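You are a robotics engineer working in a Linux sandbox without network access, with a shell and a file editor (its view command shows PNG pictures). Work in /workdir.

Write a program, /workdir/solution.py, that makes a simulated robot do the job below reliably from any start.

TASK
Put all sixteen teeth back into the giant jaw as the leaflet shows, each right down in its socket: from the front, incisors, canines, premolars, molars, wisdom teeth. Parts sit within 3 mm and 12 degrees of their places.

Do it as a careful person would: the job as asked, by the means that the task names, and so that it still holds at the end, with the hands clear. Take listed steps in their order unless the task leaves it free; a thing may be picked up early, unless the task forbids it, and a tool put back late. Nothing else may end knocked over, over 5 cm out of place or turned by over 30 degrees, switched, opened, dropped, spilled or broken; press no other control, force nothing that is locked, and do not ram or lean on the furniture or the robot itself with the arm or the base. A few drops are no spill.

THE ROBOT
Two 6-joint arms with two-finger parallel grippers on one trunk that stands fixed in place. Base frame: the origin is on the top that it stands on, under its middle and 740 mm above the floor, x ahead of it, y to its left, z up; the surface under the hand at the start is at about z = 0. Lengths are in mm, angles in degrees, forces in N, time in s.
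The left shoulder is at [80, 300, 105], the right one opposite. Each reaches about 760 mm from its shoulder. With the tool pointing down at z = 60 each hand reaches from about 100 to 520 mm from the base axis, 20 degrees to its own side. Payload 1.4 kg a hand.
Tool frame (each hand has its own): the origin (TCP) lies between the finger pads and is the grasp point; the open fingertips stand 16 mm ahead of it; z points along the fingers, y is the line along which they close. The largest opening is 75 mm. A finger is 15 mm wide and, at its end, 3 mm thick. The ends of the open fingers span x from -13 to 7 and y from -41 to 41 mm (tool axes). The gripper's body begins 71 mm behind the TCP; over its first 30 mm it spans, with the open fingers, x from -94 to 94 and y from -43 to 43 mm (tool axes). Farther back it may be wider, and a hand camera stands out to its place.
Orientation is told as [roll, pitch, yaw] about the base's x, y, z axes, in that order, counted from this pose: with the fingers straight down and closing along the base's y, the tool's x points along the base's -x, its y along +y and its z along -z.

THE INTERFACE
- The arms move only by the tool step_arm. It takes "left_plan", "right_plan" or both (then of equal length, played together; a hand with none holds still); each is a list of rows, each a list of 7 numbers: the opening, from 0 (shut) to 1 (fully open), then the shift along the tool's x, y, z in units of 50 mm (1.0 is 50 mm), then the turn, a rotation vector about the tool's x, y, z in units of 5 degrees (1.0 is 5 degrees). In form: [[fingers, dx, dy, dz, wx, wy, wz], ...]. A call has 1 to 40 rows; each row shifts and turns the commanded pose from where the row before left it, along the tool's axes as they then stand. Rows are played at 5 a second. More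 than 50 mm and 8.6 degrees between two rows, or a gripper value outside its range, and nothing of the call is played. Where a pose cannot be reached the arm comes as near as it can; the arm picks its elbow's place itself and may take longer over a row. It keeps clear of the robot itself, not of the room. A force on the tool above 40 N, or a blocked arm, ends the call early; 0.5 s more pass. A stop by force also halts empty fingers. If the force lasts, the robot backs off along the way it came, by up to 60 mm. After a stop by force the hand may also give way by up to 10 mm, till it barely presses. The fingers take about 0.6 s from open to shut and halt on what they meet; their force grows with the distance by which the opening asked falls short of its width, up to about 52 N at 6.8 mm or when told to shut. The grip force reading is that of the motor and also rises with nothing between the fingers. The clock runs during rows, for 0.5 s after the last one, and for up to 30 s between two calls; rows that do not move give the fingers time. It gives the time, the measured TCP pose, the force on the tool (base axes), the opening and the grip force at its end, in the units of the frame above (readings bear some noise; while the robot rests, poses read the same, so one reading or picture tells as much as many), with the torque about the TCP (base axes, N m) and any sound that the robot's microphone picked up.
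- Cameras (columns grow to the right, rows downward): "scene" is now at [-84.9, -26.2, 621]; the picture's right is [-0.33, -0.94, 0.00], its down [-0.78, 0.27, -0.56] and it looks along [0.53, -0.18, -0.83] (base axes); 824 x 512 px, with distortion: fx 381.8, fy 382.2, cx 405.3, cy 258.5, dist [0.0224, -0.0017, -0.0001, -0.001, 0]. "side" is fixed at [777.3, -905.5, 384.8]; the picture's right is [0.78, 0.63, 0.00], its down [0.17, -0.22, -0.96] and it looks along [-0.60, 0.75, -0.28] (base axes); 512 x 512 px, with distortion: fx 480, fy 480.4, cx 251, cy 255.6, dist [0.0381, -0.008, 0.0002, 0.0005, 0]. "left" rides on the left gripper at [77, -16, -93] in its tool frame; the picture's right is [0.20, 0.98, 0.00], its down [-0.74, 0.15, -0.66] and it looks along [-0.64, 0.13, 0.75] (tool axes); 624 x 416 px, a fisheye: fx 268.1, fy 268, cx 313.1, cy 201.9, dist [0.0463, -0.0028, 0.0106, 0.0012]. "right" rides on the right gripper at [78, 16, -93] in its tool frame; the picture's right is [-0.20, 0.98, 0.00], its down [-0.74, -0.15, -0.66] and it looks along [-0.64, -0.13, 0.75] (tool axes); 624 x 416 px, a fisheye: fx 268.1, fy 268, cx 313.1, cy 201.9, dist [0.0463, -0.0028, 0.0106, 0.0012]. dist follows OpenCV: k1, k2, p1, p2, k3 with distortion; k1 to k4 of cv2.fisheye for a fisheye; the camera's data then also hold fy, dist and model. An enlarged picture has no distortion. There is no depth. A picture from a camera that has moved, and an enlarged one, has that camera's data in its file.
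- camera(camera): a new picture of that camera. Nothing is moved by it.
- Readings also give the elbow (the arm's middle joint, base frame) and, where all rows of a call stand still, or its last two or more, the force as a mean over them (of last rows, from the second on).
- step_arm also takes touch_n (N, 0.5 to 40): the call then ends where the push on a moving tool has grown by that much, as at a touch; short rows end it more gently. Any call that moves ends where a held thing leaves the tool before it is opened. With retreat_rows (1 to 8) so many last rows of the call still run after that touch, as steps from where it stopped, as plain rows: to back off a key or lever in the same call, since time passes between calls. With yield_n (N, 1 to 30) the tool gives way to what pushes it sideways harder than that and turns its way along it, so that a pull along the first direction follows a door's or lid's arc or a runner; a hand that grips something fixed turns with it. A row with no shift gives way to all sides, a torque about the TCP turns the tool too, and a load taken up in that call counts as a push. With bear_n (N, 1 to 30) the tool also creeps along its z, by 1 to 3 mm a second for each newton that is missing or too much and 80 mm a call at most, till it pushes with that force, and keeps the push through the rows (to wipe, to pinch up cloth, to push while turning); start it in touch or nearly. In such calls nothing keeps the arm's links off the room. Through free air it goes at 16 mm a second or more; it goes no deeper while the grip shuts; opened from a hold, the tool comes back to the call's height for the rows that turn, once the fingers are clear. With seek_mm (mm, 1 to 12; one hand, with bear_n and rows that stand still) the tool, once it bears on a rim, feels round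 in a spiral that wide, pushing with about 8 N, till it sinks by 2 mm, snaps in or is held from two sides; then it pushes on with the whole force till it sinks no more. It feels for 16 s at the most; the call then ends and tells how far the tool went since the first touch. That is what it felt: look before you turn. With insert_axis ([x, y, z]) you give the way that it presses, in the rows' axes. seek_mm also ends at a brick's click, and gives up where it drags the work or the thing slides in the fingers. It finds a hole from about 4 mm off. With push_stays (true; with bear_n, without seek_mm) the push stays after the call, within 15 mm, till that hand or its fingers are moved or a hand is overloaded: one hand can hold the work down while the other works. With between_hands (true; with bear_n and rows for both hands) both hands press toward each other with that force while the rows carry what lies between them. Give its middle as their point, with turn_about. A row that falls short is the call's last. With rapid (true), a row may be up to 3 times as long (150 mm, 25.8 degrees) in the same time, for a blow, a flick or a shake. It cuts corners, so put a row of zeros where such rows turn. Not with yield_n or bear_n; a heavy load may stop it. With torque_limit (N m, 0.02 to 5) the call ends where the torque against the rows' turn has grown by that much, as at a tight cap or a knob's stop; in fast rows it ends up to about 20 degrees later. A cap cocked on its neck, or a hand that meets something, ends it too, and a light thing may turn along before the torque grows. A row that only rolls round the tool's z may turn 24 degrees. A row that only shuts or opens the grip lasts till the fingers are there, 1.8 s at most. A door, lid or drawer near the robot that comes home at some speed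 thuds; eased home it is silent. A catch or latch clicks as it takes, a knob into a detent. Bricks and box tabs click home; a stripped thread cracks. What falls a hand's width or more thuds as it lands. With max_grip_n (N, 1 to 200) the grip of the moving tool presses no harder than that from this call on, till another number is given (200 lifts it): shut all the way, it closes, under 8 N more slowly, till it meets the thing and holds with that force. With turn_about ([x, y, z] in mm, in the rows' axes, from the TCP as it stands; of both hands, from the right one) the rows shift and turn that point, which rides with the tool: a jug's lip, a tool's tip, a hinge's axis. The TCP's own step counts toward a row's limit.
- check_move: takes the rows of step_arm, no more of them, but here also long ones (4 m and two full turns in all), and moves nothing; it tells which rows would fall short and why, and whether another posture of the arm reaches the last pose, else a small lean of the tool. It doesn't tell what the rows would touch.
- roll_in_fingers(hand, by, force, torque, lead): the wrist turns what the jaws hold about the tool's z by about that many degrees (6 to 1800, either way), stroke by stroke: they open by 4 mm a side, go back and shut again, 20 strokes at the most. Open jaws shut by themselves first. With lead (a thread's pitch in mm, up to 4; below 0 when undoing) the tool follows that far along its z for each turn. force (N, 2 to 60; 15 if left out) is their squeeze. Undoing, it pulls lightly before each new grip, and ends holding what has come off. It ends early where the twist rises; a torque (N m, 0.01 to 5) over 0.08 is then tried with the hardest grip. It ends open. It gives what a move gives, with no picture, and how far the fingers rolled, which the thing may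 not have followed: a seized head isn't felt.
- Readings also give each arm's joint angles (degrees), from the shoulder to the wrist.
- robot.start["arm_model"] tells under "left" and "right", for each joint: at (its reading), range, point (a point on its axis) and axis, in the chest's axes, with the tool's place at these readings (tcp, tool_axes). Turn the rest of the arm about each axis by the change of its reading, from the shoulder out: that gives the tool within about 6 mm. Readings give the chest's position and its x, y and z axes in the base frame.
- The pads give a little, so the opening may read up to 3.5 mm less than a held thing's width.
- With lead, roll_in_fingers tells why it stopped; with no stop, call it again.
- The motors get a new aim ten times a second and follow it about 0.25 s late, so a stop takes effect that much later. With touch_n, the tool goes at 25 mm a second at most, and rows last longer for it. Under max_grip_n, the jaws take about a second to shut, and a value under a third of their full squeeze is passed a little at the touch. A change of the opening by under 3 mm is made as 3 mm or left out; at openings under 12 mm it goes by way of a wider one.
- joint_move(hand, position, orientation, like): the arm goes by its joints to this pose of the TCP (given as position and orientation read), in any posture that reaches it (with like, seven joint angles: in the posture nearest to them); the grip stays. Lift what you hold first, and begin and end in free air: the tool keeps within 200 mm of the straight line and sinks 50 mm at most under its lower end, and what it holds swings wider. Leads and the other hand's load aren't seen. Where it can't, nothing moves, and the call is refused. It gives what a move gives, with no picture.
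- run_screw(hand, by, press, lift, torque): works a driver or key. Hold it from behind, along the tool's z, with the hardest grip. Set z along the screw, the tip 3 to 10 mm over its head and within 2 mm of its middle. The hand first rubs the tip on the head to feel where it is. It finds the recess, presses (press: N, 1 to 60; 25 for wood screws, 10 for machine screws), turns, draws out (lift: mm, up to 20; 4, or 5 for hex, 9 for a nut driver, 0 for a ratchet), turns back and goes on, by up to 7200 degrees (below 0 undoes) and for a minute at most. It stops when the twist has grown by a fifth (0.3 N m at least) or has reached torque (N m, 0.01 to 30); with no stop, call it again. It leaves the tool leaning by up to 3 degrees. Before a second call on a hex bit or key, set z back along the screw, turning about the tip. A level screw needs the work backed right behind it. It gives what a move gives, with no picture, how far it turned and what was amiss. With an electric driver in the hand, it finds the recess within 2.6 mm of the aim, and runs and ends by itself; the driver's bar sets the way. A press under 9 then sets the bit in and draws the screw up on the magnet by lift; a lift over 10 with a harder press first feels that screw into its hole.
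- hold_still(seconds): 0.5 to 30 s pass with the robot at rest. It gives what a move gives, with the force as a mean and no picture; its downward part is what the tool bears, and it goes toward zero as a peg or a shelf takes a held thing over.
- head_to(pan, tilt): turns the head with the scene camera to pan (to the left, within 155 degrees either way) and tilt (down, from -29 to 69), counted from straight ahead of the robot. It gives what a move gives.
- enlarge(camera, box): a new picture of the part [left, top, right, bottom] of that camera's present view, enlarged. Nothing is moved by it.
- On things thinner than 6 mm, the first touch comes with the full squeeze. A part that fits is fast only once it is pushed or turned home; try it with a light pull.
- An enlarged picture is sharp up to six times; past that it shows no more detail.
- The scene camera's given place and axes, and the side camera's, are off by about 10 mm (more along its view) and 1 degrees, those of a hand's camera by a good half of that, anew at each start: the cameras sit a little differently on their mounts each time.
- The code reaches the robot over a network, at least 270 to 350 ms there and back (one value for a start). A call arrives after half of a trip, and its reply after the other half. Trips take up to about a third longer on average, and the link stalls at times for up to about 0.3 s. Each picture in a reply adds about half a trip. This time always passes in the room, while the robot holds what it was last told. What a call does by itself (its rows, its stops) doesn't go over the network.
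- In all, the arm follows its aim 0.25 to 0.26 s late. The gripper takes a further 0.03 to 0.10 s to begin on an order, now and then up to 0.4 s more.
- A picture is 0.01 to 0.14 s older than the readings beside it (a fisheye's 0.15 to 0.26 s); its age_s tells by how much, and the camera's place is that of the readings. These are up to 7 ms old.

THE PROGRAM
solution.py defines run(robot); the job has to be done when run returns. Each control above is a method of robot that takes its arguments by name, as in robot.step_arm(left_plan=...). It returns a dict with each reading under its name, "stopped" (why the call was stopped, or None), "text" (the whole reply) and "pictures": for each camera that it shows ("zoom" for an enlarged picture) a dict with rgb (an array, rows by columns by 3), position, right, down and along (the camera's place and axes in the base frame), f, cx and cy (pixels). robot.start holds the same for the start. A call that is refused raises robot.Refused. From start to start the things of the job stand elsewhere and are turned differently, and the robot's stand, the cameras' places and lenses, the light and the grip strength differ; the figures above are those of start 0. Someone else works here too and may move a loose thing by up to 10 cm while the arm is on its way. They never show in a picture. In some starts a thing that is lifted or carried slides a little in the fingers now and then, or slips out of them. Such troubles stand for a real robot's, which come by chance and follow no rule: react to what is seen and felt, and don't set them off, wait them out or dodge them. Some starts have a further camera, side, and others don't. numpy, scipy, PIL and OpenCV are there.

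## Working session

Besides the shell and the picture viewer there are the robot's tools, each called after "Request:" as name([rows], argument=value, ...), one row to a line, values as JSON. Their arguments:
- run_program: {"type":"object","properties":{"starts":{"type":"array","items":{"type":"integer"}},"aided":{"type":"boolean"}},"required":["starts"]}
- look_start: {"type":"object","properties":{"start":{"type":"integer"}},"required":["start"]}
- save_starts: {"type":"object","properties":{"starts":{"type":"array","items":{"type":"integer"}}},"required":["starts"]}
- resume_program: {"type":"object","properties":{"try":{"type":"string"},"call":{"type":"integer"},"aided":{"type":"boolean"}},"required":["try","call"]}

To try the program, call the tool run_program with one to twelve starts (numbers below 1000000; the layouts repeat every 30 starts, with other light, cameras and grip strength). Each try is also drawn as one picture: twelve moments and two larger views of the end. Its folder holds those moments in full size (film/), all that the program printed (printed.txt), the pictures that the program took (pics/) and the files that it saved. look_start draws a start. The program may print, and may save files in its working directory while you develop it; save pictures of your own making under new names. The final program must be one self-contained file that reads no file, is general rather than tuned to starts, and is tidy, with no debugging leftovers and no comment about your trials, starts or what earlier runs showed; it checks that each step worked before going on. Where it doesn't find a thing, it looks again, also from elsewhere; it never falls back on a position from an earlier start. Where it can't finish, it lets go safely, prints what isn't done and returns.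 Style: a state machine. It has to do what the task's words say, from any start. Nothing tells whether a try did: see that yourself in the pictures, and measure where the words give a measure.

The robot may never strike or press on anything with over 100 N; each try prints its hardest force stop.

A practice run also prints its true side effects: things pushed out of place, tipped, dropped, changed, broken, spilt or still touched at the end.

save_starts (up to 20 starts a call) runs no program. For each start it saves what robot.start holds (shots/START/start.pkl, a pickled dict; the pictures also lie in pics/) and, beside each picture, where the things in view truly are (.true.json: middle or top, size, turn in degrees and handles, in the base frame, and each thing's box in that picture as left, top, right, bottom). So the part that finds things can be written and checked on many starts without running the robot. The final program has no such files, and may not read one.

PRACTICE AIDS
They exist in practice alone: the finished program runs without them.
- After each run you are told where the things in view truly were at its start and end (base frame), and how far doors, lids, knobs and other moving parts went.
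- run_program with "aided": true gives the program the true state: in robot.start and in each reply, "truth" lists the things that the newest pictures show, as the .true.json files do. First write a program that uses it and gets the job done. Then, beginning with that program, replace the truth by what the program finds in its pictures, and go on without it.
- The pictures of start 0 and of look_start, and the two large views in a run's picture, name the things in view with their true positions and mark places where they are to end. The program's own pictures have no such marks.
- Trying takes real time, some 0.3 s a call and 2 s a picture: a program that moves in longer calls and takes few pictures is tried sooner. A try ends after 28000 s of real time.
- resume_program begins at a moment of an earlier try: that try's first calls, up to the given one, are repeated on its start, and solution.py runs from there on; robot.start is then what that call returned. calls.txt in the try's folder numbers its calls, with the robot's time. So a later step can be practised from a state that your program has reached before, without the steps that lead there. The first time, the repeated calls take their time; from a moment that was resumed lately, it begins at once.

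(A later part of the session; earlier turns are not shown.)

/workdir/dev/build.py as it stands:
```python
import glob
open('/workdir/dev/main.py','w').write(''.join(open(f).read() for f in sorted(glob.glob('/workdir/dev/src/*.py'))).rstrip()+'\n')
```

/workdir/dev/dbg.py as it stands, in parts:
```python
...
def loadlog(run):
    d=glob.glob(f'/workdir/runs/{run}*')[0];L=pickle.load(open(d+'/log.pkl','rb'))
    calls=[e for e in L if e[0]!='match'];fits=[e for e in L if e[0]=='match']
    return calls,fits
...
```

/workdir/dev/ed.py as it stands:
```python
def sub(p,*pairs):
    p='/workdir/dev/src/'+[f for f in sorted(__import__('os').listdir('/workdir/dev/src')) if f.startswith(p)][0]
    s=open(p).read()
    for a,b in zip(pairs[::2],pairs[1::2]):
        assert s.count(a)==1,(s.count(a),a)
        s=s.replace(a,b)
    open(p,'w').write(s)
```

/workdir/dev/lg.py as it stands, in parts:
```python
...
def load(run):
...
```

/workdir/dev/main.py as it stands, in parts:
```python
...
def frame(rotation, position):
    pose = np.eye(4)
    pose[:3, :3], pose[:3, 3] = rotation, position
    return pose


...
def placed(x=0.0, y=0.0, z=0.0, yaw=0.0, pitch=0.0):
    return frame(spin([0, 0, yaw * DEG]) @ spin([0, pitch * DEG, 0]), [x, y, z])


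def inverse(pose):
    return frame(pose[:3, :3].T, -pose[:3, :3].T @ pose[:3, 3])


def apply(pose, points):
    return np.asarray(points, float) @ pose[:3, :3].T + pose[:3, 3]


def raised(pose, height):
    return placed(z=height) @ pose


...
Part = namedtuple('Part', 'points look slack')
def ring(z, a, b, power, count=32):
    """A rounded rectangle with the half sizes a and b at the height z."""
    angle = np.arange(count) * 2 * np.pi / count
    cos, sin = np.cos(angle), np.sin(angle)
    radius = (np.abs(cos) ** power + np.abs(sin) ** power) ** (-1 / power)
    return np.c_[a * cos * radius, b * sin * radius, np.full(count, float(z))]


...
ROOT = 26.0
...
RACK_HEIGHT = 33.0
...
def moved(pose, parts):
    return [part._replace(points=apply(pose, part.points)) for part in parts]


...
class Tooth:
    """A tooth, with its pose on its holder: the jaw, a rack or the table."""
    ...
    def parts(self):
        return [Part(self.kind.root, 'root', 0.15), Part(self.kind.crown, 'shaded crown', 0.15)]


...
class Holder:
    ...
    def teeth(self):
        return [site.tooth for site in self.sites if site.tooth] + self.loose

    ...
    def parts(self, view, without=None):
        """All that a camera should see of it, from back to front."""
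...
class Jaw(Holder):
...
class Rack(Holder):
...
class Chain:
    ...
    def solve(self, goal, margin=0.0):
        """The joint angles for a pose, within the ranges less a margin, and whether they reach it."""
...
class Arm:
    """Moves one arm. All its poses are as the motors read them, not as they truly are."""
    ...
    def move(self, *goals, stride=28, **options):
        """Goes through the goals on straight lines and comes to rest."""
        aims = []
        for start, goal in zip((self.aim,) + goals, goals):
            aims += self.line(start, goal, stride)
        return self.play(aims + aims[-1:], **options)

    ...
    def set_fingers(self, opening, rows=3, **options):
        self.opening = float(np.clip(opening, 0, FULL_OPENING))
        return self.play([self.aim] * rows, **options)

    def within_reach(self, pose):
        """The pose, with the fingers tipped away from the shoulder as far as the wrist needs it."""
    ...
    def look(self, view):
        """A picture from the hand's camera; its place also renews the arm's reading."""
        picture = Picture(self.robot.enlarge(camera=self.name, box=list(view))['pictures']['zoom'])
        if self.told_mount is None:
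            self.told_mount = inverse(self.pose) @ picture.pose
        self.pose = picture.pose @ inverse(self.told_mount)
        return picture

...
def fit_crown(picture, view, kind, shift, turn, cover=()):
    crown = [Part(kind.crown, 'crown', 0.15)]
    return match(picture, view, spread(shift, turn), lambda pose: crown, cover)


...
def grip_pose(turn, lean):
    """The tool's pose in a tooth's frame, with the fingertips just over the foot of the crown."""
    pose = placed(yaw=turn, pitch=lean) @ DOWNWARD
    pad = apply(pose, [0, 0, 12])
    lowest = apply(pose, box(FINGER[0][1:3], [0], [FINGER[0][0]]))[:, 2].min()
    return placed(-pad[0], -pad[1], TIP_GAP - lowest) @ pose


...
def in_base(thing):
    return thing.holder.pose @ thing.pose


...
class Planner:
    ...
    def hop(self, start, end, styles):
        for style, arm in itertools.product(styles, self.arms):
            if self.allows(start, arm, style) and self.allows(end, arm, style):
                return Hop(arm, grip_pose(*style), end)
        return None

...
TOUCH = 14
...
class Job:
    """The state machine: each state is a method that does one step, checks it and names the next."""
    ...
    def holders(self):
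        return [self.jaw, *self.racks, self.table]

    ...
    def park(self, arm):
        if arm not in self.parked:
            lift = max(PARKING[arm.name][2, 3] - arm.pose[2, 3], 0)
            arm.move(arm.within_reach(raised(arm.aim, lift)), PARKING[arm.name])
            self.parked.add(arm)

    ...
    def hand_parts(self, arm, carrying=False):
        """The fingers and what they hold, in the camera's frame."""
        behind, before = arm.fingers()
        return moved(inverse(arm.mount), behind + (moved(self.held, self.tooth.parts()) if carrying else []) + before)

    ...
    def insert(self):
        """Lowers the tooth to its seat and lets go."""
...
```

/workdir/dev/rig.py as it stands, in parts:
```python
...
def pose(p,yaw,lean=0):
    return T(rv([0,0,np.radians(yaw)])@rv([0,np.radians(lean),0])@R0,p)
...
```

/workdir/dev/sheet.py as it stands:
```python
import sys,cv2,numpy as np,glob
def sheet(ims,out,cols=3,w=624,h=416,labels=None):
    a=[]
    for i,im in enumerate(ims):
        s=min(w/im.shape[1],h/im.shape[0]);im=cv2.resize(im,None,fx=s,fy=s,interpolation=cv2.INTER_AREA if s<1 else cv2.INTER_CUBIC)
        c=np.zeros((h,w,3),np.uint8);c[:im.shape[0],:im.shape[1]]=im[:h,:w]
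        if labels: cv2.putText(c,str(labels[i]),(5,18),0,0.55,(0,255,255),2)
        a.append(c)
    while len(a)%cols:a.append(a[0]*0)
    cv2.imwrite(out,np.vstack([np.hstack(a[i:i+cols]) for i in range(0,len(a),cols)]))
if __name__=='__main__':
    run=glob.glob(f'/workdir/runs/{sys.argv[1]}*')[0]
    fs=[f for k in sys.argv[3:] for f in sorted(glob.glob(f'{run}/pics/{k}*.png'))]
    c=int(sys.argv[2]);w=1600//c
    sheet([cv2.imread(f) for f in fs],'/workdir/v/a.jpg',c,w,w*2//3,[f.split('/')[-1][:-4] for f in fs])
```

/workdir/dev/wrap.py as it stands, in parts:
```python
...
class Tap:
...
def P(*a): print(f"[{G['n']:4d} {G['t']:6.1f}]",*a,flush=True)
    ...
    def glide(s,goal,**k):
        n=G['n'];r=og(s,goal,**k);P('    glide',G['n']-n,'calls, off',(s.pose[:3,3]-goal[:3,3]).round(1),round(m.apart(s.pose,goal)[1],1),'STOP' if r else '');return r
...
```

```bash
cd /workdir/dev; cat r1.py; grep -n -E "choose|check ->|Stopped|END" ../runs/010_start0/printed.txt | cut -c1-190 | tail -42
```

```text
from dbg import *
import sys
C,F=loadlog(sys.argv[1])
sel=[e for e in F if e[1]['who']=='locate']
def israck(e): return any(p[1]=='rack' for p in e[1]['parts'])
for name,S in (('rack',[e for e in sel if israck(e)][::3]),('jaw',[e for e in sel if not israck(e)][::4])):
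    pics=[getpic(C,e[1]['n']) for e in S]
    def parts(e,v):
        out=[]
        for P,look,sl in e[1]['parts']:
            P=P.astype(float)
            if look=='rack': P=P+np.c_[np.sign(P[:,0])*v[0],np.sign(P[:,1])*v[1],np.where(P[:,2]<-1,v[2],v[3])]
            if look=='hole':
                c=P.mean(0);ex=P[0]-c;ey=P[8]-c;a,b=np.linalg.norm(ex),np.linalg.norm(ey)
                r=m.ring(0,a+v[4],b+v[5],4+v[6]);P=c+r[:,:1]*ex/a+r[:,1:2]*ey/b+[0,0,v[3]]
            out.append(m.Part(P,look,sl))
        return out
    v=np.zeros(7);poses=[e[2]['pose'] for e in S]
    for it in range(5):
        H=np.eye(7)*1;g=-v*1;sup=[]
        for k,(e,pic) in enumerate(zip(S,pics)):
            cover=[m.Part(p.astype(float),None,0) for p in e[1]['cover']];ps=parts(e,v)
            r=m.refine(pic,e[1]['pose'],e[1]['cov'],lambda _:ps,cover,m.untwist(m.inverse(e[1]['pose'])@poses[k]),(4,3));poses[k]=pose=r.pose;sup.append(r.support)
            o=pic.trace(pose,ps+m.moved(m.inverse(pose),cover));off,cl=pic.edges(o,ps,5)
            def dist(vv):
                q=parts(e,vv);out=np.zeros(len(off))
                for j in set(o.part):
                    if q[j].look=='crown':continue
                    hull=cv2.convexHull(pic.project(m.in_front(m.apply(pose,q[j].points))).astype(np.float32));mine=o.part==j
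                    out[mine]=[cv2.pointPolygonTest(hull,(float(a),float(b)),True) for a,b in o.pixels[mine]]
                return out
            Jv=m.jacobian(dist,v,.05);Jp=np.einsum('nij,nj->ni',pic.motion(pose,o.points),o.normals)
            w=cl/(1+(off/1.5)**2)/4
            A=np.linalg.inv(e[1]['cov'])+Jp.T@(Jp*w[:,None]);b=Jp.T@(w*off);B=Jv.T@(Jp*w[:,None])
            H+=Jv.T@(Jv*w[:,None])-B@np.linalg.solve(A,B.T);g+=Jv.T@(w*off)-B@np.linalg.solve(A,b)
        v=v+np.linalg.solve(H,g);print(name,len(S),v,np.mean(sup),np.min(sup))
34:[  30   69.6] calibrate -> choose 3.1s [([295.9, -160.6, 47.2], np.float64(-0.8)), ([320.2, 110.9, 33.0], np.float64(-0.1)), ([313.8, -432.3, 32.8], np.float64(-0.9))][array([-1.1, -0.4, 
35:[  30   69.6] choose -> approach 0.0s =========== incisor [ 282. -348.   33.] -> [ 218. -169.   47.] right turn 180 lean 10
86:[  63  119.3] check -> choose 0.2s seat [ 0.3   0.57  0.04 -0.38  0.09  0.22] TRUE incis [223.0, -170.0, 48.0] yaw -83.0 tilt 0 foot 21.0
87:[  63  119.3] choose -> approach 0.0s =========== incisor [354.  82.  33.] -> [ 220. -151.   47.] right turn 180 lean 10
137:[  95  168.6] check -> choose 0.3s seat [ 0.03  0.54  0.42 -0.05  0.15  0.39] TRUE incis [223.0, -150.0, 48.0] yaw -97.0 tilt 0 foot 21.0
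138:[  95  168.6] choose -> approach 0.0s =========== incisor [ 282. -519.   33.] -> [ 227. -188.   47.] right turn -0 lean 10
187:[ 126  221.2] check -> choose 0.3s seat [-0.04  0.26  0.51  0.28  0.03 -0.  ] TRUE incis [228.0, -189.0, 48.0] yaw -66.0 tilt 0 foot 21.0
188:[ 126  221.2] choose -> approach 0.0s =========== incisor [288. 141.  34.] -> [ 227. -130.   47.] right turn 180 lean 15
238:[ 158  274.8] check -> choose 0.3s seat [ 0.12  0.25  0.43  0.13  0.03 -0.15] TRUE incis [228.0, -131.0, 48.0] yaw -113.0 tilt 0 foot 21.0
239:[ 158  274.8] choose -> approach 0.0s =========== canine [ 349. -463.   32.] -> [ 238. -205.   47.] right turn -0 lean 10
295:[ 196  336.4] check -> choose 0.3s seat [ 0.12 -0.41  0.46  0.24 -0.39  0.  ] TRUE canin [240.0, -206.0, 51.0] yaw -44.0 tilt 0 foot 21.0
296:[ 196  336.4] choose -> approach 0.0s =========== canine [286.  30.  34.] -> [ 239. -114.   48.] right turn 180 lean 10
357:[ 238  402.4] check -> choose 0.3s seat [ 0.17  0.43 -0.16  0.1   0.42  0.98] TRUE canin [240.0, -115.0, 51.0] yaw -136.0 tilt 0 foot 21.0
358:[ 238  402.4] choose -> approach 0.0s =========== premolar [ 349. -407.   32.] -> [ 257. -218.   47.] right turn -0 lean 10
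411:[ 273  458.8] check -> choose 0.3s seat [-0.07 -0.09  0.12  0.43  0.04 -0.3 ] TRUE premo [258.0, -219.0, 46.0] yaw -28.0 tilt 0 foot 21.0
412:[ 273  458.8] choose -> approach 0.0s =========== premolar [353.  29.  34.] -> [ 258. -101.   47.] right turn 180 lean 10
467:[ 310  516.7] check -> choose 0.3s seat [ 0.06  0.52 -0.02 -0.68 -0.02  0.02] TRUE premo [259.0, -102.0, 46.0] yaw -152.0 tilt 0 foot 21.0
468:[ 310  516.7] choose -> approach 0.0s =========== premolar [ 282. -462.   32.] -> [ 278. -229.   47.] right turn -0 lean 10
521:[ 345  572.3] check -> choose 0.3s seat [-0.17 -0.17  0.07  0.59 -0.35 -1.08] TRUE premo [280.0, -229.0, 46.0] yaw -22.0 tilt 0 foot 21.0
522:[ 345  572.3] choose -> approach 0.2s =========== premolar [288. 197.  34.] -> [353.  28.  34.] left turn -0 lean 20
575:[ 380  629.1] check -> choose 0.2s seat [ 0.84 -0.58 -0.34  0.52 -0.31  0.45] TRUE premo [353.0, 28.0, 32.0] yaw -90.0 tilt 0 foot 7.0
576:[ 380  629.1] choose -> approach 0.0s =========== premolar [352.  27.  34.] -> [280. -91.  47.] right turn 180 lean 10
632:[ 417  692.9] check -> choose 0.3s seat [ 0.07  0.31  0.22 -0.47  0.08 -0.09] TRUE premo [280.0, -91.0, 46.0] yaw -158.0 tilt 0 foot 21.0
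633:[ 417  692.9] choose -> approach 0.0s =========== molar [ 283. -406.   32.] -> [ 306. -239.   47.] right turn -0 lean 10
688:[ 453  750.3] check -> choose 0.3s seat [-0.07 -0.13  0.51  0.01 -0.19 -0.06] TRUE molar [308.0, -239.0, 45.0] yaw -16.0 tilt 0 foot 21.0
689:[ 453  750.3] choose -> approach 0.0s =========== molar [288.  85.  34.] -> [308. -82.  47.] right turn 180 lean 10
746:[ 491  810.5] check -> choose 0.3s seat [-0.03  0.25  0.65 -0.36 -0.04 -1.53] TRUE molar [309.0, -82.0, 45.0] yaw -165.0 tilt 0 foot 21.0
747:[ 491  810.5] choose -> approach 0.0s =========== molar [ 348. -519.   32.] -> [ 341. -248.   47.] right turn -0 lean 10
797:[ 523  862.6] check -> choose 0.3s seat [-0.02 -0.09  0.34  0.37 -0.   -2.32] TRUE molar [343.0, -248.0, 45.0] yaw -15.0 tilt 0 foot 21.0
798:[ 523  862.6] choose -> approach 0.1s =========== molar [354. 196.  35.] -> [287.  84.  34.] left turn -0 lean 20
849:[ 556  918.4] check -> choose 0.5s seat [ 0.48  0.51  0.29 -0.31  0.56  1.84] TRUE molar [287.0, 84.0, 31.0] yaw -88.0 tilt 0 foot 7.0
850:[ 556  918.4] choose -> approach 0.0s =========== molar [286.  85.  34.] -> [341. -72.  47.] right turn 180 lean 10
906:[ 593  984.2] check -> choose 0.3s seat [ 0.08 -0.4   0.41  0.23  0.07  0.5 ] TRUE molar [343.0, -72.0, 45.0] yaw -167.0 tilt 0 foot 21.0
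907:[ 593  984.2] choose -> approach 0.1s =========== wisdom tooth [ 350. -349.   32.] -> [ 373. -253.   46.] right turn -0 lean 20
966:[ 631 1042.6] check -> choose 0.2s seat [-0.23 -0.23  0.32  0.15 -0.42 -0.15] TRUE wisdo [376.0, -254.0, 44.0] yaw -6.0 tilt 0 foot 21.0
967:[ 631 1042.6] choose -> approach 0.2s =========== wisdom tooth [352. 141.  34.] -> [285.  85.  34.] left turn -0 lean 10
1014:[ 660 1091.3] check -> choose 0.4s seat [ 0.28 -0.12 -1.01 -0.22  0.26  0.26] TRUE wisdo [285.0, 84.0, 29.0] yaw -92.0 tilt 7 foot 4.0
1015:[ 660 1091.3] choose -> approach 0.3s =========== wisdom tooth [285.  85.  33.] -> [ 349. -349.   32.] right turn 180 lean 10
1064:Stopped: could not align
1067:[ 690 1148.4] END real 986
```

```bash
cd /workdir/dev; awk '/choose/{c++} c==5' ../runs/010_start0/printed.txt | cut -c1-210
```

```text
[  95  168.6] check -> choose 0.3s seat [ 0.03  0.54  0.42 -0.05  0.15  0.39] TRUE incis [223.0, -150.0, 48.0] yaw -97.0 tilt 0 foot 21.0
```

```bash
cd /workdir/dev; sed -n '188,238p;907,966p' ../runs/010_start0/printed.txt | cut -c1-220
```

```text
[ 126  221.2] choose -> approach 0.0s =========== incisor [288. 141.  34.] -> [ 227. -130.   47.] right turn 180 lean 15
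[ 127  228.2]       play r 27 pos [284.7 141.4  88.1] lag [-0.1 -0.3 -3.4] F [-1.8, -3.3, -0.7] w 33.0 0.0 
[ 128  228.2]    locate: sup 0.88 n 783 d [-0.48  0.75  1.34  0.28  0.08  0.01] sd [1.5 1.5 1.4 0.4 0.4 0.4] -> [0.1 0.2 0.2 0.2 0.2 0.1] 0.3s
[ 128  228.2]    see_standing: sup 0.96 n 54 d [ 0.05  0.01  0.05 -0.14 -0.04  0.04] sd [1.  1.  0.5 1.  1.  3. ] -> [0.4 0.2 0.4 0.7 1.  2.2] 0.1s
[ 129  231.1]       play r 4 pos [284.9 142.3  81.1] lag [ 0.5 -0.5 -1.6] F [1.9, 5.4, 1.4] w 33.0 0.1 
[ 130  232.8]       play r 4 pos [284.  142.5  70.9] lag [ 0.1 -0.9 -2.1] F [0.8, 2.0, 0.6] w 33.0 0.1 
[ 130  232.8]     glide 2 calls, off [-0.5 -0.2 -0.1] 0.4 
[ 131  232.8]    locate: sup 0.88 n 789 d [ 0.14  0.3  -0.18  0.18 -0.01 -0.02] sd [0.5 0.5 0.5 0.2 0.2 0.2] -> [0.1 0.1 0.2 0.1 0.1 0.1] 0.0s
[ 131  232.8]    see_standing: sup 0.79 n 59 d [-0.1   0.03 -0.12  0.12 -0.02 -0.41] sd [1.  1.  0.5 1.  1.  3. ] -> [0.5 0.2 0.4 0.8 1.  2.2] 0.1s
[ 132  234.8]       play r 3 pos [283.4 143.6  64.4] lag [-0.5 -0.5 -2.6] F [0.7, 1.1, 0.2] w 33.0 0.1 
[ 133  236.2]       play r 3 pos [284. 143.  59.] lag [-0.9 -0.8 -2.3] F [0.1, 1.8, 0.3] w 33.0 0.1 
[ 133  236.2]     glide 2 calls, off [-0.7 -0.1  0.2] 0.5 
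[ 133  236.2] approach -> grasp 0.6s 
[ 134  239.3]       play r 7 pos [284.  143.6  60.6] lag [-0.9 -0.2 -0.7] F [-0.2, -0.1, 0.2] w 15.8 25.5 
[ 135  240.9]       play r 4 pos [284.1 144.1  67.4] lag [-0.8  0.3 -1.9] F [0.1, -0.7, -0.4] w 15.8 25.4 
[ 136  242.6]       play r 4 pos [283.6 143.1  77.1] lag [-1.2 -0.2 -1. ] F [-0.3, -1.4, -0.9] w 15.8 26.3 
[ 137  244.1]       play r 3 pos [282.8 143.8  86.8] lag [-2.2  0.3  1. ] F [-2.3, -6.3, -2.7] w 15.6 25.1 
[ 138  245.5]       play r 3 pos [284.9 143.9  93.7] lag [-1.   0.7  1.5] F [-0.7, -1.0, -0.4] w 15.6 25.5 
[ 138  245.5]     glide 4 calls, off [1.  0.5 1.1] 0.4 
[ 139  245.5]    see_held: sup 0.94 n 150 d [ 0.18 -0.07  0.23 -0.33 -1.24  0.65] sd [0.8 0.5 0.7 1.8 3.  1.8] -> [0.4 0.1 0.3 0.3 0.6 1.4] 0.1s
[ 139  245.5] grasp -> carry 0.1s held vs plan [ 0.81 -0.06 -1.7  -0.32 -1.45  0.28] w 15.6 TRUE incis [286.0, 141.0, 68.0] yaw -89.0 tilt 0 foot 41.0
[ 140  249.9]       play r 15 pos [ 228.  -129.9  138.4] lag [0.1 2.6 1.4] F [0.0, 0.0, 0.0] w 15.6 25.3 
[ 140  249.9] carry -> align 0.0s 
[ 141  249.9]    see_held: sup 0.94 n 65 d [ 0.03 -0.05  0.04 -0.02  0.1   0.19] sd [0.8 0.5 0.7 1.8 3.  1.8] -> [0.4 0.1 0.4 0.3 0.6 1.5] 0.0s
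[ 141  249.9]    locate: sup 0.96 n 401 d [ 0.04 -0.43 -0.04  0.08  0.11 -0.15] sd [1.2 1.3 1.2 0.3 0.3 0.3] -> [0.1 0.1 0.2 0.1 0.1 0. ] 0.2s
[ 142  252.3]       play r 4 pos [ 226.7 -132.8  128.4] lag [-1.2  0.1  0.8] F [-0.2, 0.8, 0.6] w 15.6 25.5 
[ 143  253.9]       play r 4 pos [ 227.9 -132.1  120.3] lag [-1.4  0.2  1.8] F [-0.6, 0.4, 0.6] w 15.6 24.8 
[ 144  255.5]       play r 4 pos [ 228.3 -132.5  110.3] lag [-1.5  0.   1.8] F [-0.8, 0.7, 0.6] w 15.6 25.2 
[ 145  257.2]       play r 4 pos [ 227.5 -132.6  100.5] lag [-2.4  0.3  1.6] F [0.2, -0.1, -0.1] w 15.6 25.4 
[ 145  257.2]     glide 4 calls, off [-0.9  0.2 -0.1] 0.1 
[ 146  257.2]    see_held: sup 0.77 n 65 d [ 0.36  0.01  0.15  0.01 -1.54  0.52] sd [0.8 0.5 0.7 1.8 3.  1.8] -> [0.5 0.1 0.4 0.3 1.5 1.5] 0.0s
[ 146  257.2]    locate: sup 0.95 n 323 d [-0.52  0.58  0.24  0.03 -0.05  0.14] sd [0.6 0.7 0.6 0.2 0.2 0.2] -> [0.1 0.1 0.2 0.1 0.1 0.1] 0.2s
[ 146  257.2] align -> insert 0.5s held vs plan [ 1.2  -0.09 -1.5  -0.33 -2.88  0.99] w 15.6 TRUE incis [227.0, -133.0, 78.0] yaw -113.0 tilt 1 foot 51.0 off [ 1.3   0.41 30.13  0.02 -1.46  0.29]
[ 147  259.3]       play r 3 pos [ 228.7 -131.6   95.6] lag [-1.1  0.9  2.5] F [0.4, -0.7, 1.1] w 15.6 25.0 
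[ 148  260.8]       play r 3 pos [ 227.4 -132.7   88.3] lag [-1.6  0.7  1.3] F [0.3, 0.8, 0.3] w 15.6 25.0 
[ 149  262.2]       play r 3 pos [ 228.2 -133.7   83.8] lag [-1.1 -0.5  1.9] F [1.4, 2.2, 1.2] w 15.6 25.2 
[ 150  263.5]       play r 2 pos [ 227.7 -133.    83.2] lag [-1.2 -0.8  1.5] F [0.0, -0.6, -0.1] w 15.6 25.2 
[ 150  263.5]     glide 4 calls, off [-0.  -0.5 -0.3] 0.1 
[ 151  264.9]       play r 3 pos [ 227.3 -132.7   80. ] lag [-1.6 -0.7  2.3] F [1.1, 1.1, -0.2] w 15.6 25.2 
[ 152  266.4]       play r 3 pos [ 227.8 -132.3   75.1] lag [-1.5 -0.4  2.1] F [-0.3, -0.3, -0.5] w 15.6 24.6 
[ 153  267.8]       play r 3 pos [ 227.2 -132.4   71.4] lag [-2.1 -0.4  2.5] F [-0.8, 1.3, 0.0] w 15.6 25.4 
[ 153  267.8]     glide 3 calls, off [-0.6  0.   0.4] 0.3 
[ 154  269.6]       play r 4 pos [ 227.7 -132.8   70.6] lag [-1.6 -0.8  1.7] F [-0.3, -0.9, 0.4] w 25.6 0.0 
[ 155  271.3]       play r 4 pos [ 227.7 -131.9   78.1] lag [-1.5  0.1 -1.5] F [-0.1, 0.4, -0.9] w 25.6 0.1 
[ 156  273.1]       play r 5 pos [ 227.8 -132.2   92.1] lag [-1.3  0.6 -0.4] F [-0.1, 0.5, -1.7] w 25.6 0.1 
[ 157  274.8]       play r 4 pos [ 227.5 -133.3  103. ] lag [-1.4  0.2 -0. ] F [-0.5, 0.8, -0.6] w 25.6 0.1 
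[ 157  274.8]     glide 3 calls, off [-0.  -0.3  0.4] 0.4 
[ 157  274.8] insert -> check 0.0s held vs plan [ 1.2  -0.09 -1.5  -0.33 -2.88  0.99] w 25.6 TRUE incis [228.0, -131.0, 48.0] yaw -113.0 tilt 0 foot 21.0
[ 158  274.8]    locate: sup 0.95 n 314 d [ 0.37 -0.49 -0.08  0.01  0.02 -0.07] sd [0.7 0.8 0.8 0.2 0.2 0.2] -> [0.1 0.1 0.2 0.1 0.1 0.1] 0.2s
[ 158  274.8]    see_standing: sup 0.89 n 37 d [ 0.12  0.25  0.43  0.13  0.03 -0.15] sd [0.7 0.7 4.  1.5 1.5 3. ] -> [0.6 0.2 0.6 0.9 1.4 2.5] 0.1s
[ 158  274.8] check -> choose 0.3s seat [ 0.12  0.25  0.43  0.13  0.03 -0.15] TRUE incis [228.0, -131.0, 48.0] yaw -113.0 tilt 0 foot 21.0
[ 593  984.2] choose -> approach 0.1s =========== wisdom tooth [ 350. -349.   32.] -> [ 373. -253.   46.] right turn -0 lean 20
[ 594  989.7]       play r 19 pos [ 353.8 -341.7   84.3] lag [-1.5  4.1  3.6] F [-0.9, 1.2, 0.0] w 43.0 0.0 
[ 595  989.7]    locate: sup 0.85 n 400 d [ 0.7   0.43 -0.04 -0.14 -0.04  0.02] sd [1.2 1.2 1.2 0.3 0.3 0.3] -> [0.1 0.3 0.2 0.1 0.1 0.1] 0.2s
[ 595  989.7]    see_standing: sup 0.79 n 65 d [ 0.5  -0.01  0.09 -0.01  0.12 -0.38] sd [1.  1.  0.5 1.  1.  3. ] -> [0.4 0.2 0.4 0.9 1.  1.5] 0.1s
[ 596  992.0]       play r 3 pos [ 353.8 -342.9   78.8] lag [-1.8  4.5  4.1] F [0.5, -0.1, -0.6] w 43.0 0.1 
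[ 597  993.4]       play r 3 pos [ 354.2 -344.1   71.9] lag [-2.2  4.9  3.6] F [-0.5, 0.1, -0.5] w 43.0 0.1 
[ 598  994.8]       play r 3 pos [ 355.5 -346.2   65.8] lag [-1.6  4.7  3.4] F [0.9, 0.4, 1.2] w 43.0 0.0 
[ 598  994.8]     glide 3 calls, off [ 0.5 -0.1 -0.4] 0.2 
[ 599  994.8]    locate: sup 0.88 n 387 d [-0.31  0.02  0.18 -0.04  0.02  0.02] sd [0.5 0.5 0.5 0.1 0.2 0.2] -> [0.1 0.2 0.1 0.1 0.1 0.1] 0.0s
[ 599  994.8]    see_standing: sup 0.79 n 70 d [ 0.06 -0.01  0.04  0.01 -0.16 -0.63] sd [1.  1.  0.5 1.  1.  3. ] -> [0.5 0.2 0.3 0.9 0.9 1.6] 0.1s
[ 600  996.9]       play r 3 pos [ 354.9 -346.9   59.9] lag [-1.7  4.1  3.1] F [0.1, -0.6, 0.9] w 43.0 0.1 
[ 601  998.3]       play r 3 pos [ 354.6 -347.    55.1] lag [-1.8  3.5  3.9] F [0.2, -0.4, 0.3] w 43.0 0.1 
[ 602  999.6]       play r 2 pos [ 354.4 -346.7   52.9] lag [-2.1  3.1  2.2] F [-0.7, -0.4, -0.4] w 43.0 0.0 
[ 603 1000.9]       play r 2 pos [ 354.4 -347.1   53. ] lag [-2.4  2.3  1.4] F [-0.7, -0.4, -0.7] w 43.0 0.0 
[ 604 1002.1]       play r 2 pos [ 355.7 -346.6   52.9] lag [-1.4  2.   0.4] F [0.3, 0.1, -0.8] w 43.0 0.1 
[ 604 1002.1]     glide 5 calls, off [ 1.  -0.4 -1.4] 0.1 
[ 604 1002.1] approach -> grasp 0.6s 
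[ 605 1005.2]       play r 7 pos [ 355.4 -345.3   52.8] lag [-1.7  3.3  0.3] F [0.2, 0.1, -0.8] w 26.0 25.5 
[ 606 1006.6]       play r 3 pos [ 354.9 -345.5   59. ] lag [-2.2  3.1 -1.5] F [0.5, -1.3, -1.0] w 26.0 25.5 
[ 607 1008.2]       play r 4 pos [ 355.2 -345.8   67.4] lag [-2.2  2.7 -2.4] F [-0.1, -0.2, -0.9] w 26.0 25.4 
[ 608 1009.9]       play r 4 pos [ 355.2 -345.5   76. ] lag [-2.3  2.5 -2.7] F [-0.2, 0.3, 0.6] w 26.0 25.9 
[ 609 1011.5]       play r 4 pos [ 355.4 -345.    85. ] lag [-2.2  2.9 -2.3] F [-0.6, -1.1, -0.7] w 26.0 25.7 
[ 609 1011.5]     glide 4 calls, off [0.1 0.3 0.2] 0.1 
[ 610 1011.5]    see_held: sup 0.81 n 175 d [-1.09  0.04 -0.26 -0.01  1.52  0.38] sd [0.8 0.5 0.7 1.8 3.  1.8] -> [0.4 0.1 0.3 0.4 0.4 1.2] 0.1s
[ 610 1011.5] grasp -> carry 0.2s held vs plan [-0.19 -0.01  1.36 -0.38  1.47  0.41] w 26.0 TRUE wisdo [353.0, -348.0, 62.0] yaw -90.0 tilt 0 foot 39.0
[ 611 1016.4]       play r 17 pos [ 368.1 -251.2  128.6] lag [-2.8  0.7  0.9] F [0.4, 0.0, -0.2] w 26.0 25.4 
[ 611 1016.4] carry -> align 0.0s 
[ 612 1016.4]    see_held: sup 0.72 n 76 d [-0.08  0.07  0.25  0.06 -0.61 -0.21] sd [0.8 0.5 0.7 1.8 3.  1.8] -> [0.4 0.1 0.3 0.5 0.5 1.3] 0.1s
[ 612 1016.4]    locate: sup 0.93 n 170 d [ 0.42  0.15 -0.07  0.07 -0.04  0.14] sd [1.2 1.2 1.2 0.3 0.3 0.3] -> [0.4 0.2 0.7 0.3 0.2 0.1] 0.1s
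[ 613 1018.5]       play r 3 pos [ 370.  -250.2  128.6] lag [-4.9  1.9  1. ] F [-0.5, -0.5, -1.4] w 26.0 26.2 
[ 613 1018.5]     glide 1 calls, off [-2.1  1.8  0.1] 0.2 
[ 614 1020.2]       play r 4 pos [ 371.8 -250.3  120. ] lag [-3.9  2.4  2.8] F [0.1, 0.0, 0.4] w 26.0 26.1 
[ 615 1021.8]       play r 4 pos [ 372.4 -251.2  108.4] lag [-3.1  2.5  2.9] F [0.1, -0.2, 0.5] w 26.0 25.8 
[ 616 1023.5]       play r 4 pos [ 372.8 -251.3   98.4] lag [-2.7  3.2  3.8] F [-0.1, 0.0, 0.3] w 26.0 25.8 
[ 616 1023.5]     glide 3 calls, off [0.6 0.7 1.1] 0.4 
[ 617 1023.5]    see_held: sup 0.75 n 76 d [ 0.09  0.04  0.4   0.27  2.71 -0.18] sd [0.8 0.5 0.7 1.8 3.  1.8] -> [0.4 0.1 0.3 0.5 0.5 1.3] 0.1s
[ 617 1023.5]    locate: sup 0.89 n 193 d [ 0.5  -0.89 -0.26 -0.01 -0.06 -0.12] sd [0.7 0.6 0.9 0.3 0.2 0.2] -> [0.3 0.2 0.6 0.3 0.2 0.1] 0.1s
[ 618 1025.5]       play r 2 pos [ 370.5 -253.2   92.7] lag [-3.5  2.5 -0.7] F [0.2, -0.5, -1.6] w 26.0 25.6 
[ 618 1025.5]     glide 1 calls, off [-0.9 -0.3 -4.1] 1.0 
[ 619 1025.5]    see_held: sup 0.61 n 76 d [-0.02  0.   -0.05  0.1   0.64 -0.29] sd [0.8 0.5 0.7 1.8 3.  1.8] -> [0.4 0.1 0.3 0.6 0.9 1.4] 0.1s
[ 619 1025.5]    locate: sup 0.90 n 195 d [-0.12  0.77  0.13  0.   -0.02  0.02] sd [0.5 0.4 0.7 0.3 0.2 0.2] -> [0.3 0.1 0.6 0.3 0.2 0.1] 0.1s
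[ 619 1025.5] align -> insert 0.9s held vs plan [-0.2   0.1   1.97  0.03  4.21 -0.28] w 26.0 TRUE wisdo [374.0, -255.0, 69.0] yaw -7.0 tilt 3 foot 46.0 off [-1.08 -1.41 25.51  0.    1.55 -0.32]
[ 620 1027.7]       play r 3 pos [ 371.9 -253.    90.6] lag [-2.3  2.3  1.4] F [0.0, 0.0, 1.6] w 26.0 25.4 
[ 621 1029.1]       play r 3 pos [ 371.5 -252.2   84.8] lag [-2.   2.5  1.3] F [0.4, -0.7, -0.2] w 26.0 26.1 
[ 622 1030.5]       play r 3 pos [ 370.5 -251.7   79.8] lag [-2.7  2.8  0.9] F [0.3, -0.9, 0.1] w 26.0 26.0 
[ 623 1031.8]       play r 2 pos [ 370.4 -251.7   79.8] lag [-3.3  3.   0.7] F [0.3, -0.8, 0.5] w 26.0 25.3 
[ 624 1033.0]       play r 2 pos [ 370.5 -251.9   79.8] lag [-3.8  3.   0.5] F [-0.6, 0.6, -0.3] w 26.0 25.6 
[ 624 1033.0]     glide 5 calls, off [-0.6  0.1 -0.3] 0.1 
[ 625 1034.4]       play r 3 pos [ 371.6 -252.2   77.9] lag [-2.9  2.8  2.7] F [0.6, -0.4, 0.1] w 26.0 25.4 
[ 626 1035.9]       play r 3 pos [ 371.1 -252.    71.9] lag [-2.9  2.8  2.3] F [0.8, -0.8, 0.0] w 26.0 25.9 
[ 627 1037.3]       play r 3 pos [ 371.2 -251.9   68.2] lag [-2.9  2.9  2.8] F [1.2, 0.4, -0.4] w 26.0 25.2 
[ 627 1037.3]     glide 3 calls, off [0.  0.1 0.6] 0.3 
[ 628 1039.1]       play r 4 pos [ 371.5 -251.9   67.5] lag [-2.6  2.9  2.1] F [0.0, 0.0, 0.1] w 36.0 0.0 
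[ 629 1040.8]       play r 4 pos [ 371.9 -251.4   76. ] lag [-2.2  3.4 -1.3] F [0.7, -0.2, -0.5] w 36.0 0.2 
[ 630 1042.6]       play r 5 pos [ 371.3 -252.5   90. ] lag [-2.4  2.7 -1.8] F [0.8, -0.1, 0.3] w 36.0 0.0 
[ 630 1042.6]     glide 2 calls, off [-0.1 -0.6 -1.5] 0.4 
[ 630 1042.6] insert -> check 0.0s held vs plan [-0.2   0.1   1.97  0.03  4.21 -0.28] w 36.0 TRUE wisdo [376.0, -254.0, 44.0] yaw -6.0 tilt 0 foot 21.0
[ 631 1042.6]    locate: sup 0.84 n 185 d [ 0.33 -0.71  0.03 -0.03 -0.01  0.04] sd [0.8 0.7 0.9 0.3 0.2 0.2] -> [0.3 0.2 0.6 0.3 0.2 0.2] 0.1s
[ 631 1042.6]    see_standing: sup 0.74 n 42 d [-0.23 -0.23  0.32  0.15 -0.42 -0.15] sd [0.7 0.7 4.  1.5 1.5 3. ] -> [0.6 0.2 0.3 1.3 1.4 1.6] 0.1s
[ 631 1042.6] check -> choose 0.2s seat [-0.23 -0.23  0.32  0.15 -0.42 -0.15] TRUE wisdo [376.0, -254.0, 44.0] yaw -6.0 tilt 0 foot 21.0
```

```bash
cd /workdir/dev; cat > p1.py <<'E'
from dbg import *
class R: start=pickle.load(open('/workdir/shots/0/start.pkl','rb'))
arms=[m.Arm(R,'right'),m.Arm(R,'left')]
jaw=m.Jaw(m.placed(300,-160,47));racks=[m.Rack(m.placed(320,112,33)),m.Rack(m.placed(320,-432,33))]
for s in jaw.sites[:15]:
    s.tooth=m.Tooth(s.kind,jaw,s.pose);s.tooth.site=s
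print([ (a.name,(a.chain.low/m.DEG).round(),(a.chain.high/m.DEG).round()) for a in arms])
for a in arms:
  for nm,T in [('353,140',m.placed(353,140,33,-90)),('353,196',m.placed(353,196,33,-90)),('287,196',m.placed(287,196,33,-90))]+[(f'L{i//2+1}',m.in_base(jaw.sites[i])) for i in (9,13,15)]:
    for turn in (0,180):
        row=[]
        for lean in range(15,-45,-5):
            g=T@m.grip_pose(turn,lean);mg=-99
            for margin in (0,2,4,6,8,12):
                if all(a.chain.solve(p,margin)[1] for p in (g,m.raised(g,34))):mg=margin
            row.append('%3s'%('.' if mg<0 else mg))
        print(a.name,nm.ljust(8),'%3d'%turn,''.join(row))
print(' '*18,''.join('%3d'%l for l in range(15,-45,-5)))
E
python build.py; python p1.py
```

```text
[('right', array([-148.,  -88.,    2.,  -88.,    2., -118.]), array([173., 118., 175.,  88., 178., 118.])), ('left', array([-148.,  -88.,    2.,  -88.,    2., -118.]), array([173., 118., 175.,  88., 178., 118.]))]
right 353,140    0   .  .  .  .  .  .  .  .  .  .  .  .
right 353,140  180   .  .  .  .  .  .  .  . 12 12 12 12
right 353,196    0   .  .  .  .  .  .  .  .  .  .  .  .
right 353,196  180   .  .  .  .  .  .  .  .  .  . 12 12
right 287,196    0   .  .  .  .  .  .  .  .  .  .  .  .
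right 287,196  180   .  .  .  .  .  .  .  . 12 12 12 12
right L5         0   .  .  .  .  .  .  .  .  .  .  .  .
right L5       180   0  4  8 12 12 12 12 12 12 12 12 12
right L7         0   .  .  .  .  .  .  .  .  .  .  .  .
right L7       180   .  .  4  8 12 12 12 12 12 12 12 12
right L8         0   .  .  .  .  .  .  .  .  .  .  .  .
right L8       180   .  .  .  6 12 12 12 12 12 12 12 12
left 353,140    0   .  .  .  . 12 12 12 12 12 12 12 12
left 353,140  180  12  8  8  6  2  0  .  .  .  .  .  .
left 353,196    0   .  .  .  . 12 12 12 12 12 12 12 12
left 353,196  180  12 12 12 12 12  8  6  4  0  .  .  .
left 287,196    0   .  .  .  . 12 12 12 12 12 12 12 12
left 287,196  180  12 12 12 12  8  4  2  .  .  .  .  .
left L5         0   .  .  .  .  .  .  .  .  .  .  .  .
left L5       180   .  .  .  0  0  2  2  2  2  2  2  2
left L7         0   .  .  .  .  .  .  .  .  .  .  .  .
left L7       180   .  .  .  .  .  .  4  8 12 12 12 12
left L8         0   .  .  .  .  .  .  .  .  .  .  .  .
left L8       180   .  .  .  .  .  .  0  8 12 12 12 12
                    15 10  5  0 -5-10-15-20-25-30-35-40
```

```bash
cd /workdir/dev; python - <<'E'
from dbg import *
import collections
C,F=loadlog('010')
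print(collections.Counter((c[0],tuple(c[2].get('pictures',{}).keys())) for c in C))
c=[c for c in C if c[0]=='step_arm'][40]
print(c[2]['text']);print(c[2].keys())
print([c[2]['stopped'] for c in C if c[2].get('stopped')])
print(C[0][2]['truth'][:2])
E
ls ../runs/010_start0 | head; du -sh ../runs/*; df -h /workdir | tail -1
```

```text
Counter({('step_arm', ()): 557, ('enlarge', ('zoom',)): 131, ('start', ('scene', 'right', 'left', 'side')): 1, ('head_to', ()): 1, ('camera', ('scene',)): 1})
time_s: 119.3
left_position: [151.9, 481.4, 146.9]
left_orientation: [0.0, 0.0, 39.8]
left_wrist_force: [-0.6, -0.4, 0.3]
left_moment: [0.0, 0.02, -0.02]
left_grip_width: 75.0
left_grasp_force: 0.1
left_joint angles: [-59.1, -6.0, 0.0, 105.3, 80.7, 90.0, -19.2]
left_elbow: [56.0, 294.1, 367.9]
right_position: [225.8, -174.1, 99.0]
right_orientation: [-2.4, -10.1, 98.0]
right_wrist_force: [-0.1, 0.3, -0.5]
right_moment: [-0.01, 0.01, 0.02]
right_grip_width: 26.0
right_grasp_force: 0.0
right_joint angles: [41.6, -15.9, 0.0, 123.1, 65.1, 82.9, -55.7]
right_elbow: [20.9, -334.8, 359.0]
right joints allow a turn about the tool's z of: [190.0, -60.0]
chest position: [-0.1, 0.1, 105.0]
chest axes: [[1.0, 0.0, 0.0], [0.0, 1.0, 0.0], [0.0, 0.0, 1.0]]
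head pan, tilt: [-19.3, 55.9]
dict_keys(['stopped', 'text', 'time_s', 'left_position', 'left_orientation', 'left_wrist_force', 'left_moment', 'left_grip_width', 'left_grasp_force', 'left_joint angles', 'left_elbow', 'right_position', 'right_orientation', 'right_wrist_force', 'right_moment', 'right_grip_width', 'right_grasp_force', 'right_joint angles', 'right_elbow', "right joints allow a turn about the tool's z of", 'chest position', 'chest axes', 'head pan, tilt', 'truth', 'pictures'])
[]
[{'name': 'premolar tooth', 'centre': [287.0, 196.0, 32.0], 'size': [21.0, 24.0, 50.0], 'yaw': -90.0, 'tilt': 0, 'foot_top_z': [7.0, 57.0]}, {'name': 'incisor tooth', 'centre': [287.0, 140.0, 34.0], 'size': [17.0, 17.0, 54.0], 'yaw': -90.0, 'tilt': 0, 'foot_top_z': [7.0, 61.0]}]
calls.txt
film
film.png
log.pkl
ov
pics
printed.txt
solution.py
1.6M	../runs/002_start1
22M	../runs/004_start0
37M	../runs/005_start0
82M	../runs/006_start0
112M	../runs/007_start3
22M	../runs/008_start0
25M	../runs/009_start0
91M	../runs/010_start0
/dev/vda        252G  1.9G   80G   3% /
```

```bash
cd /workdir/dev; python - <<'E'
from ed import sub
sub('b',"        self.rim = ring(0, *hole, 4)\n","",
"RACK_HEIGHT = 33.0\nRACK_HALF = (66.0, 112.0)","RACK_HEIGHT = 33.4\nRACK_HALF = (65.9, 112.0)")
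sub('d','''    def __init__(self, pose):
        self.pose = self.surveyed = pose
''','''    TOP = PLAY = 0.0

    def __init__(self, pose):
        self.pose = self.surveyed = pose
''',"Part(apply(site.pose, site.kind.rim), 'hole', 0.15)","Part(apply(site.pose, ring(self.TOP, *np.add(site.kind.hole, self.PLAY), 4.2)), 'hole', 0.15)",
'''class Rack(Holder):
''','''class Rack(Holder):
    TOP, PLAY = -0.4, 0.47

''',"(-RACK_HEIGHT, 0)), 'rack'","(-RACK_HEIGHT - 0.5, self.TOP)), 'rack'")
sub('g',"USUAL_LEANS = (-10, -15, -5, 0, -20)","USUAL_LEANS = (-10, -15, -5, 0, -20, -25)")
sub('h','''        view = inverse(self.camera(arm)) @ tooth.holder.pose
        own = view @ tooth.pose
        others = [other for other in tooth.holder.teeth() if other is not tooth
                  and np.linalg.norm(apply(view, other.pose[:3, 3])) < np.linalg.norm(own[:3, 3])]
        cover = [Part(apply(view @ other.pose, other.kind.crown), None, 0) for other in others] + self.hand_parts(arm)
        found = fit_crown(picture, own, tooth.kind, shift, turn, cover)
''','''        view = inverse(self.camera(arm)) @ tooth.holder.pose
        cover = self.teeth_before(arm, tooth, view @ tooth.pose) + self.hand_parts(arm)
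        found = fit_crown(picture, view @ tooth.pose, tooth.kind, shift, turn, cover)
''','''    def see_standing(''','''    def teeth_before(self, arm, tooth, view):
        """The other teeth's crowns that are nearer to the camera than this one, in the camera's frame."""
        camera = self.camera(arm)
        reach = np.linalg.norm((camera @ view - camera)[:2, 3])
        return [Part(apply(inverse(camera) @ in_base(other), other.kind.crown), None, 0)
                for holder in self.holders() for other in holder.teeth()
                if other is not tooth and np.linalg.norm((in_base(other) - camera)[:2, 3]) < reach]

    def see_standing(''',
'''        for shift, turn in ((0.7, 3), (4, 12)):
''','''        cover = self.teeth_before(arm, self.tooth, tool @ self.held) + moved(tool, before)
        for shift, turn in ((0.7, 3), (4, 12)):
''',"self.tooth.parts(), moved(tool, before))","self.tooth.parts(), cover)",
"self.glide(arm, raised(tool, ROOT + 6), tries=0)","self.glide(arm, raised(tool, ROOT + 6), tries=0, reach=18)",
"touch_n=TOUCH, tries=0, reach=12)\n        raise","touch_n=TOUCH, tries=0, reach=16)\n        raise",
"tooth.kind.height + 4), tries=0, reach=12)","tooth.kind.height + 4), tries=0, reach=40)")
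E
python build.py; cat > ../solution.py <<'E'
import sys; sys.path.insert(0,'/workdir/dev')
import wrap
def hook(m):
    def run(s):
        state=s.survey
        while state:
            try: state=state()
            except m.Trouble as t:
                wrap.P('Stopped:',t)
                if not s.hop or 'no way' in str(t):
                    so=next((x for x in s.jaw.sites if not x.tooth and not hasattr(x,'skip')),None)
                    if so is None: break
                    s.jaw.sites.remove(so);state=s.choose;continue
                arm=s.hop.arm
                arm.look(m.WIDE_VIEW);s.robot.camera(camera=arm.name)
                arm.move(arm.within_reach(m.raised(arm.aim,50)));arm.set_fingers(arm.width+10);s.park(arm);s.robot.camera(camera='scene');s.robot.enlarge(camera='scene',box=[200,60,640,360])
                if s.tooth.site and s.tooth.site.tooth is s.tooth: s.tooth.site.tooth=None
                s.hop=None;state=s.choose
    m.Job.run=run
def run(robot): wrap.run(robot,hook)
E
```

```text
(no output)
```

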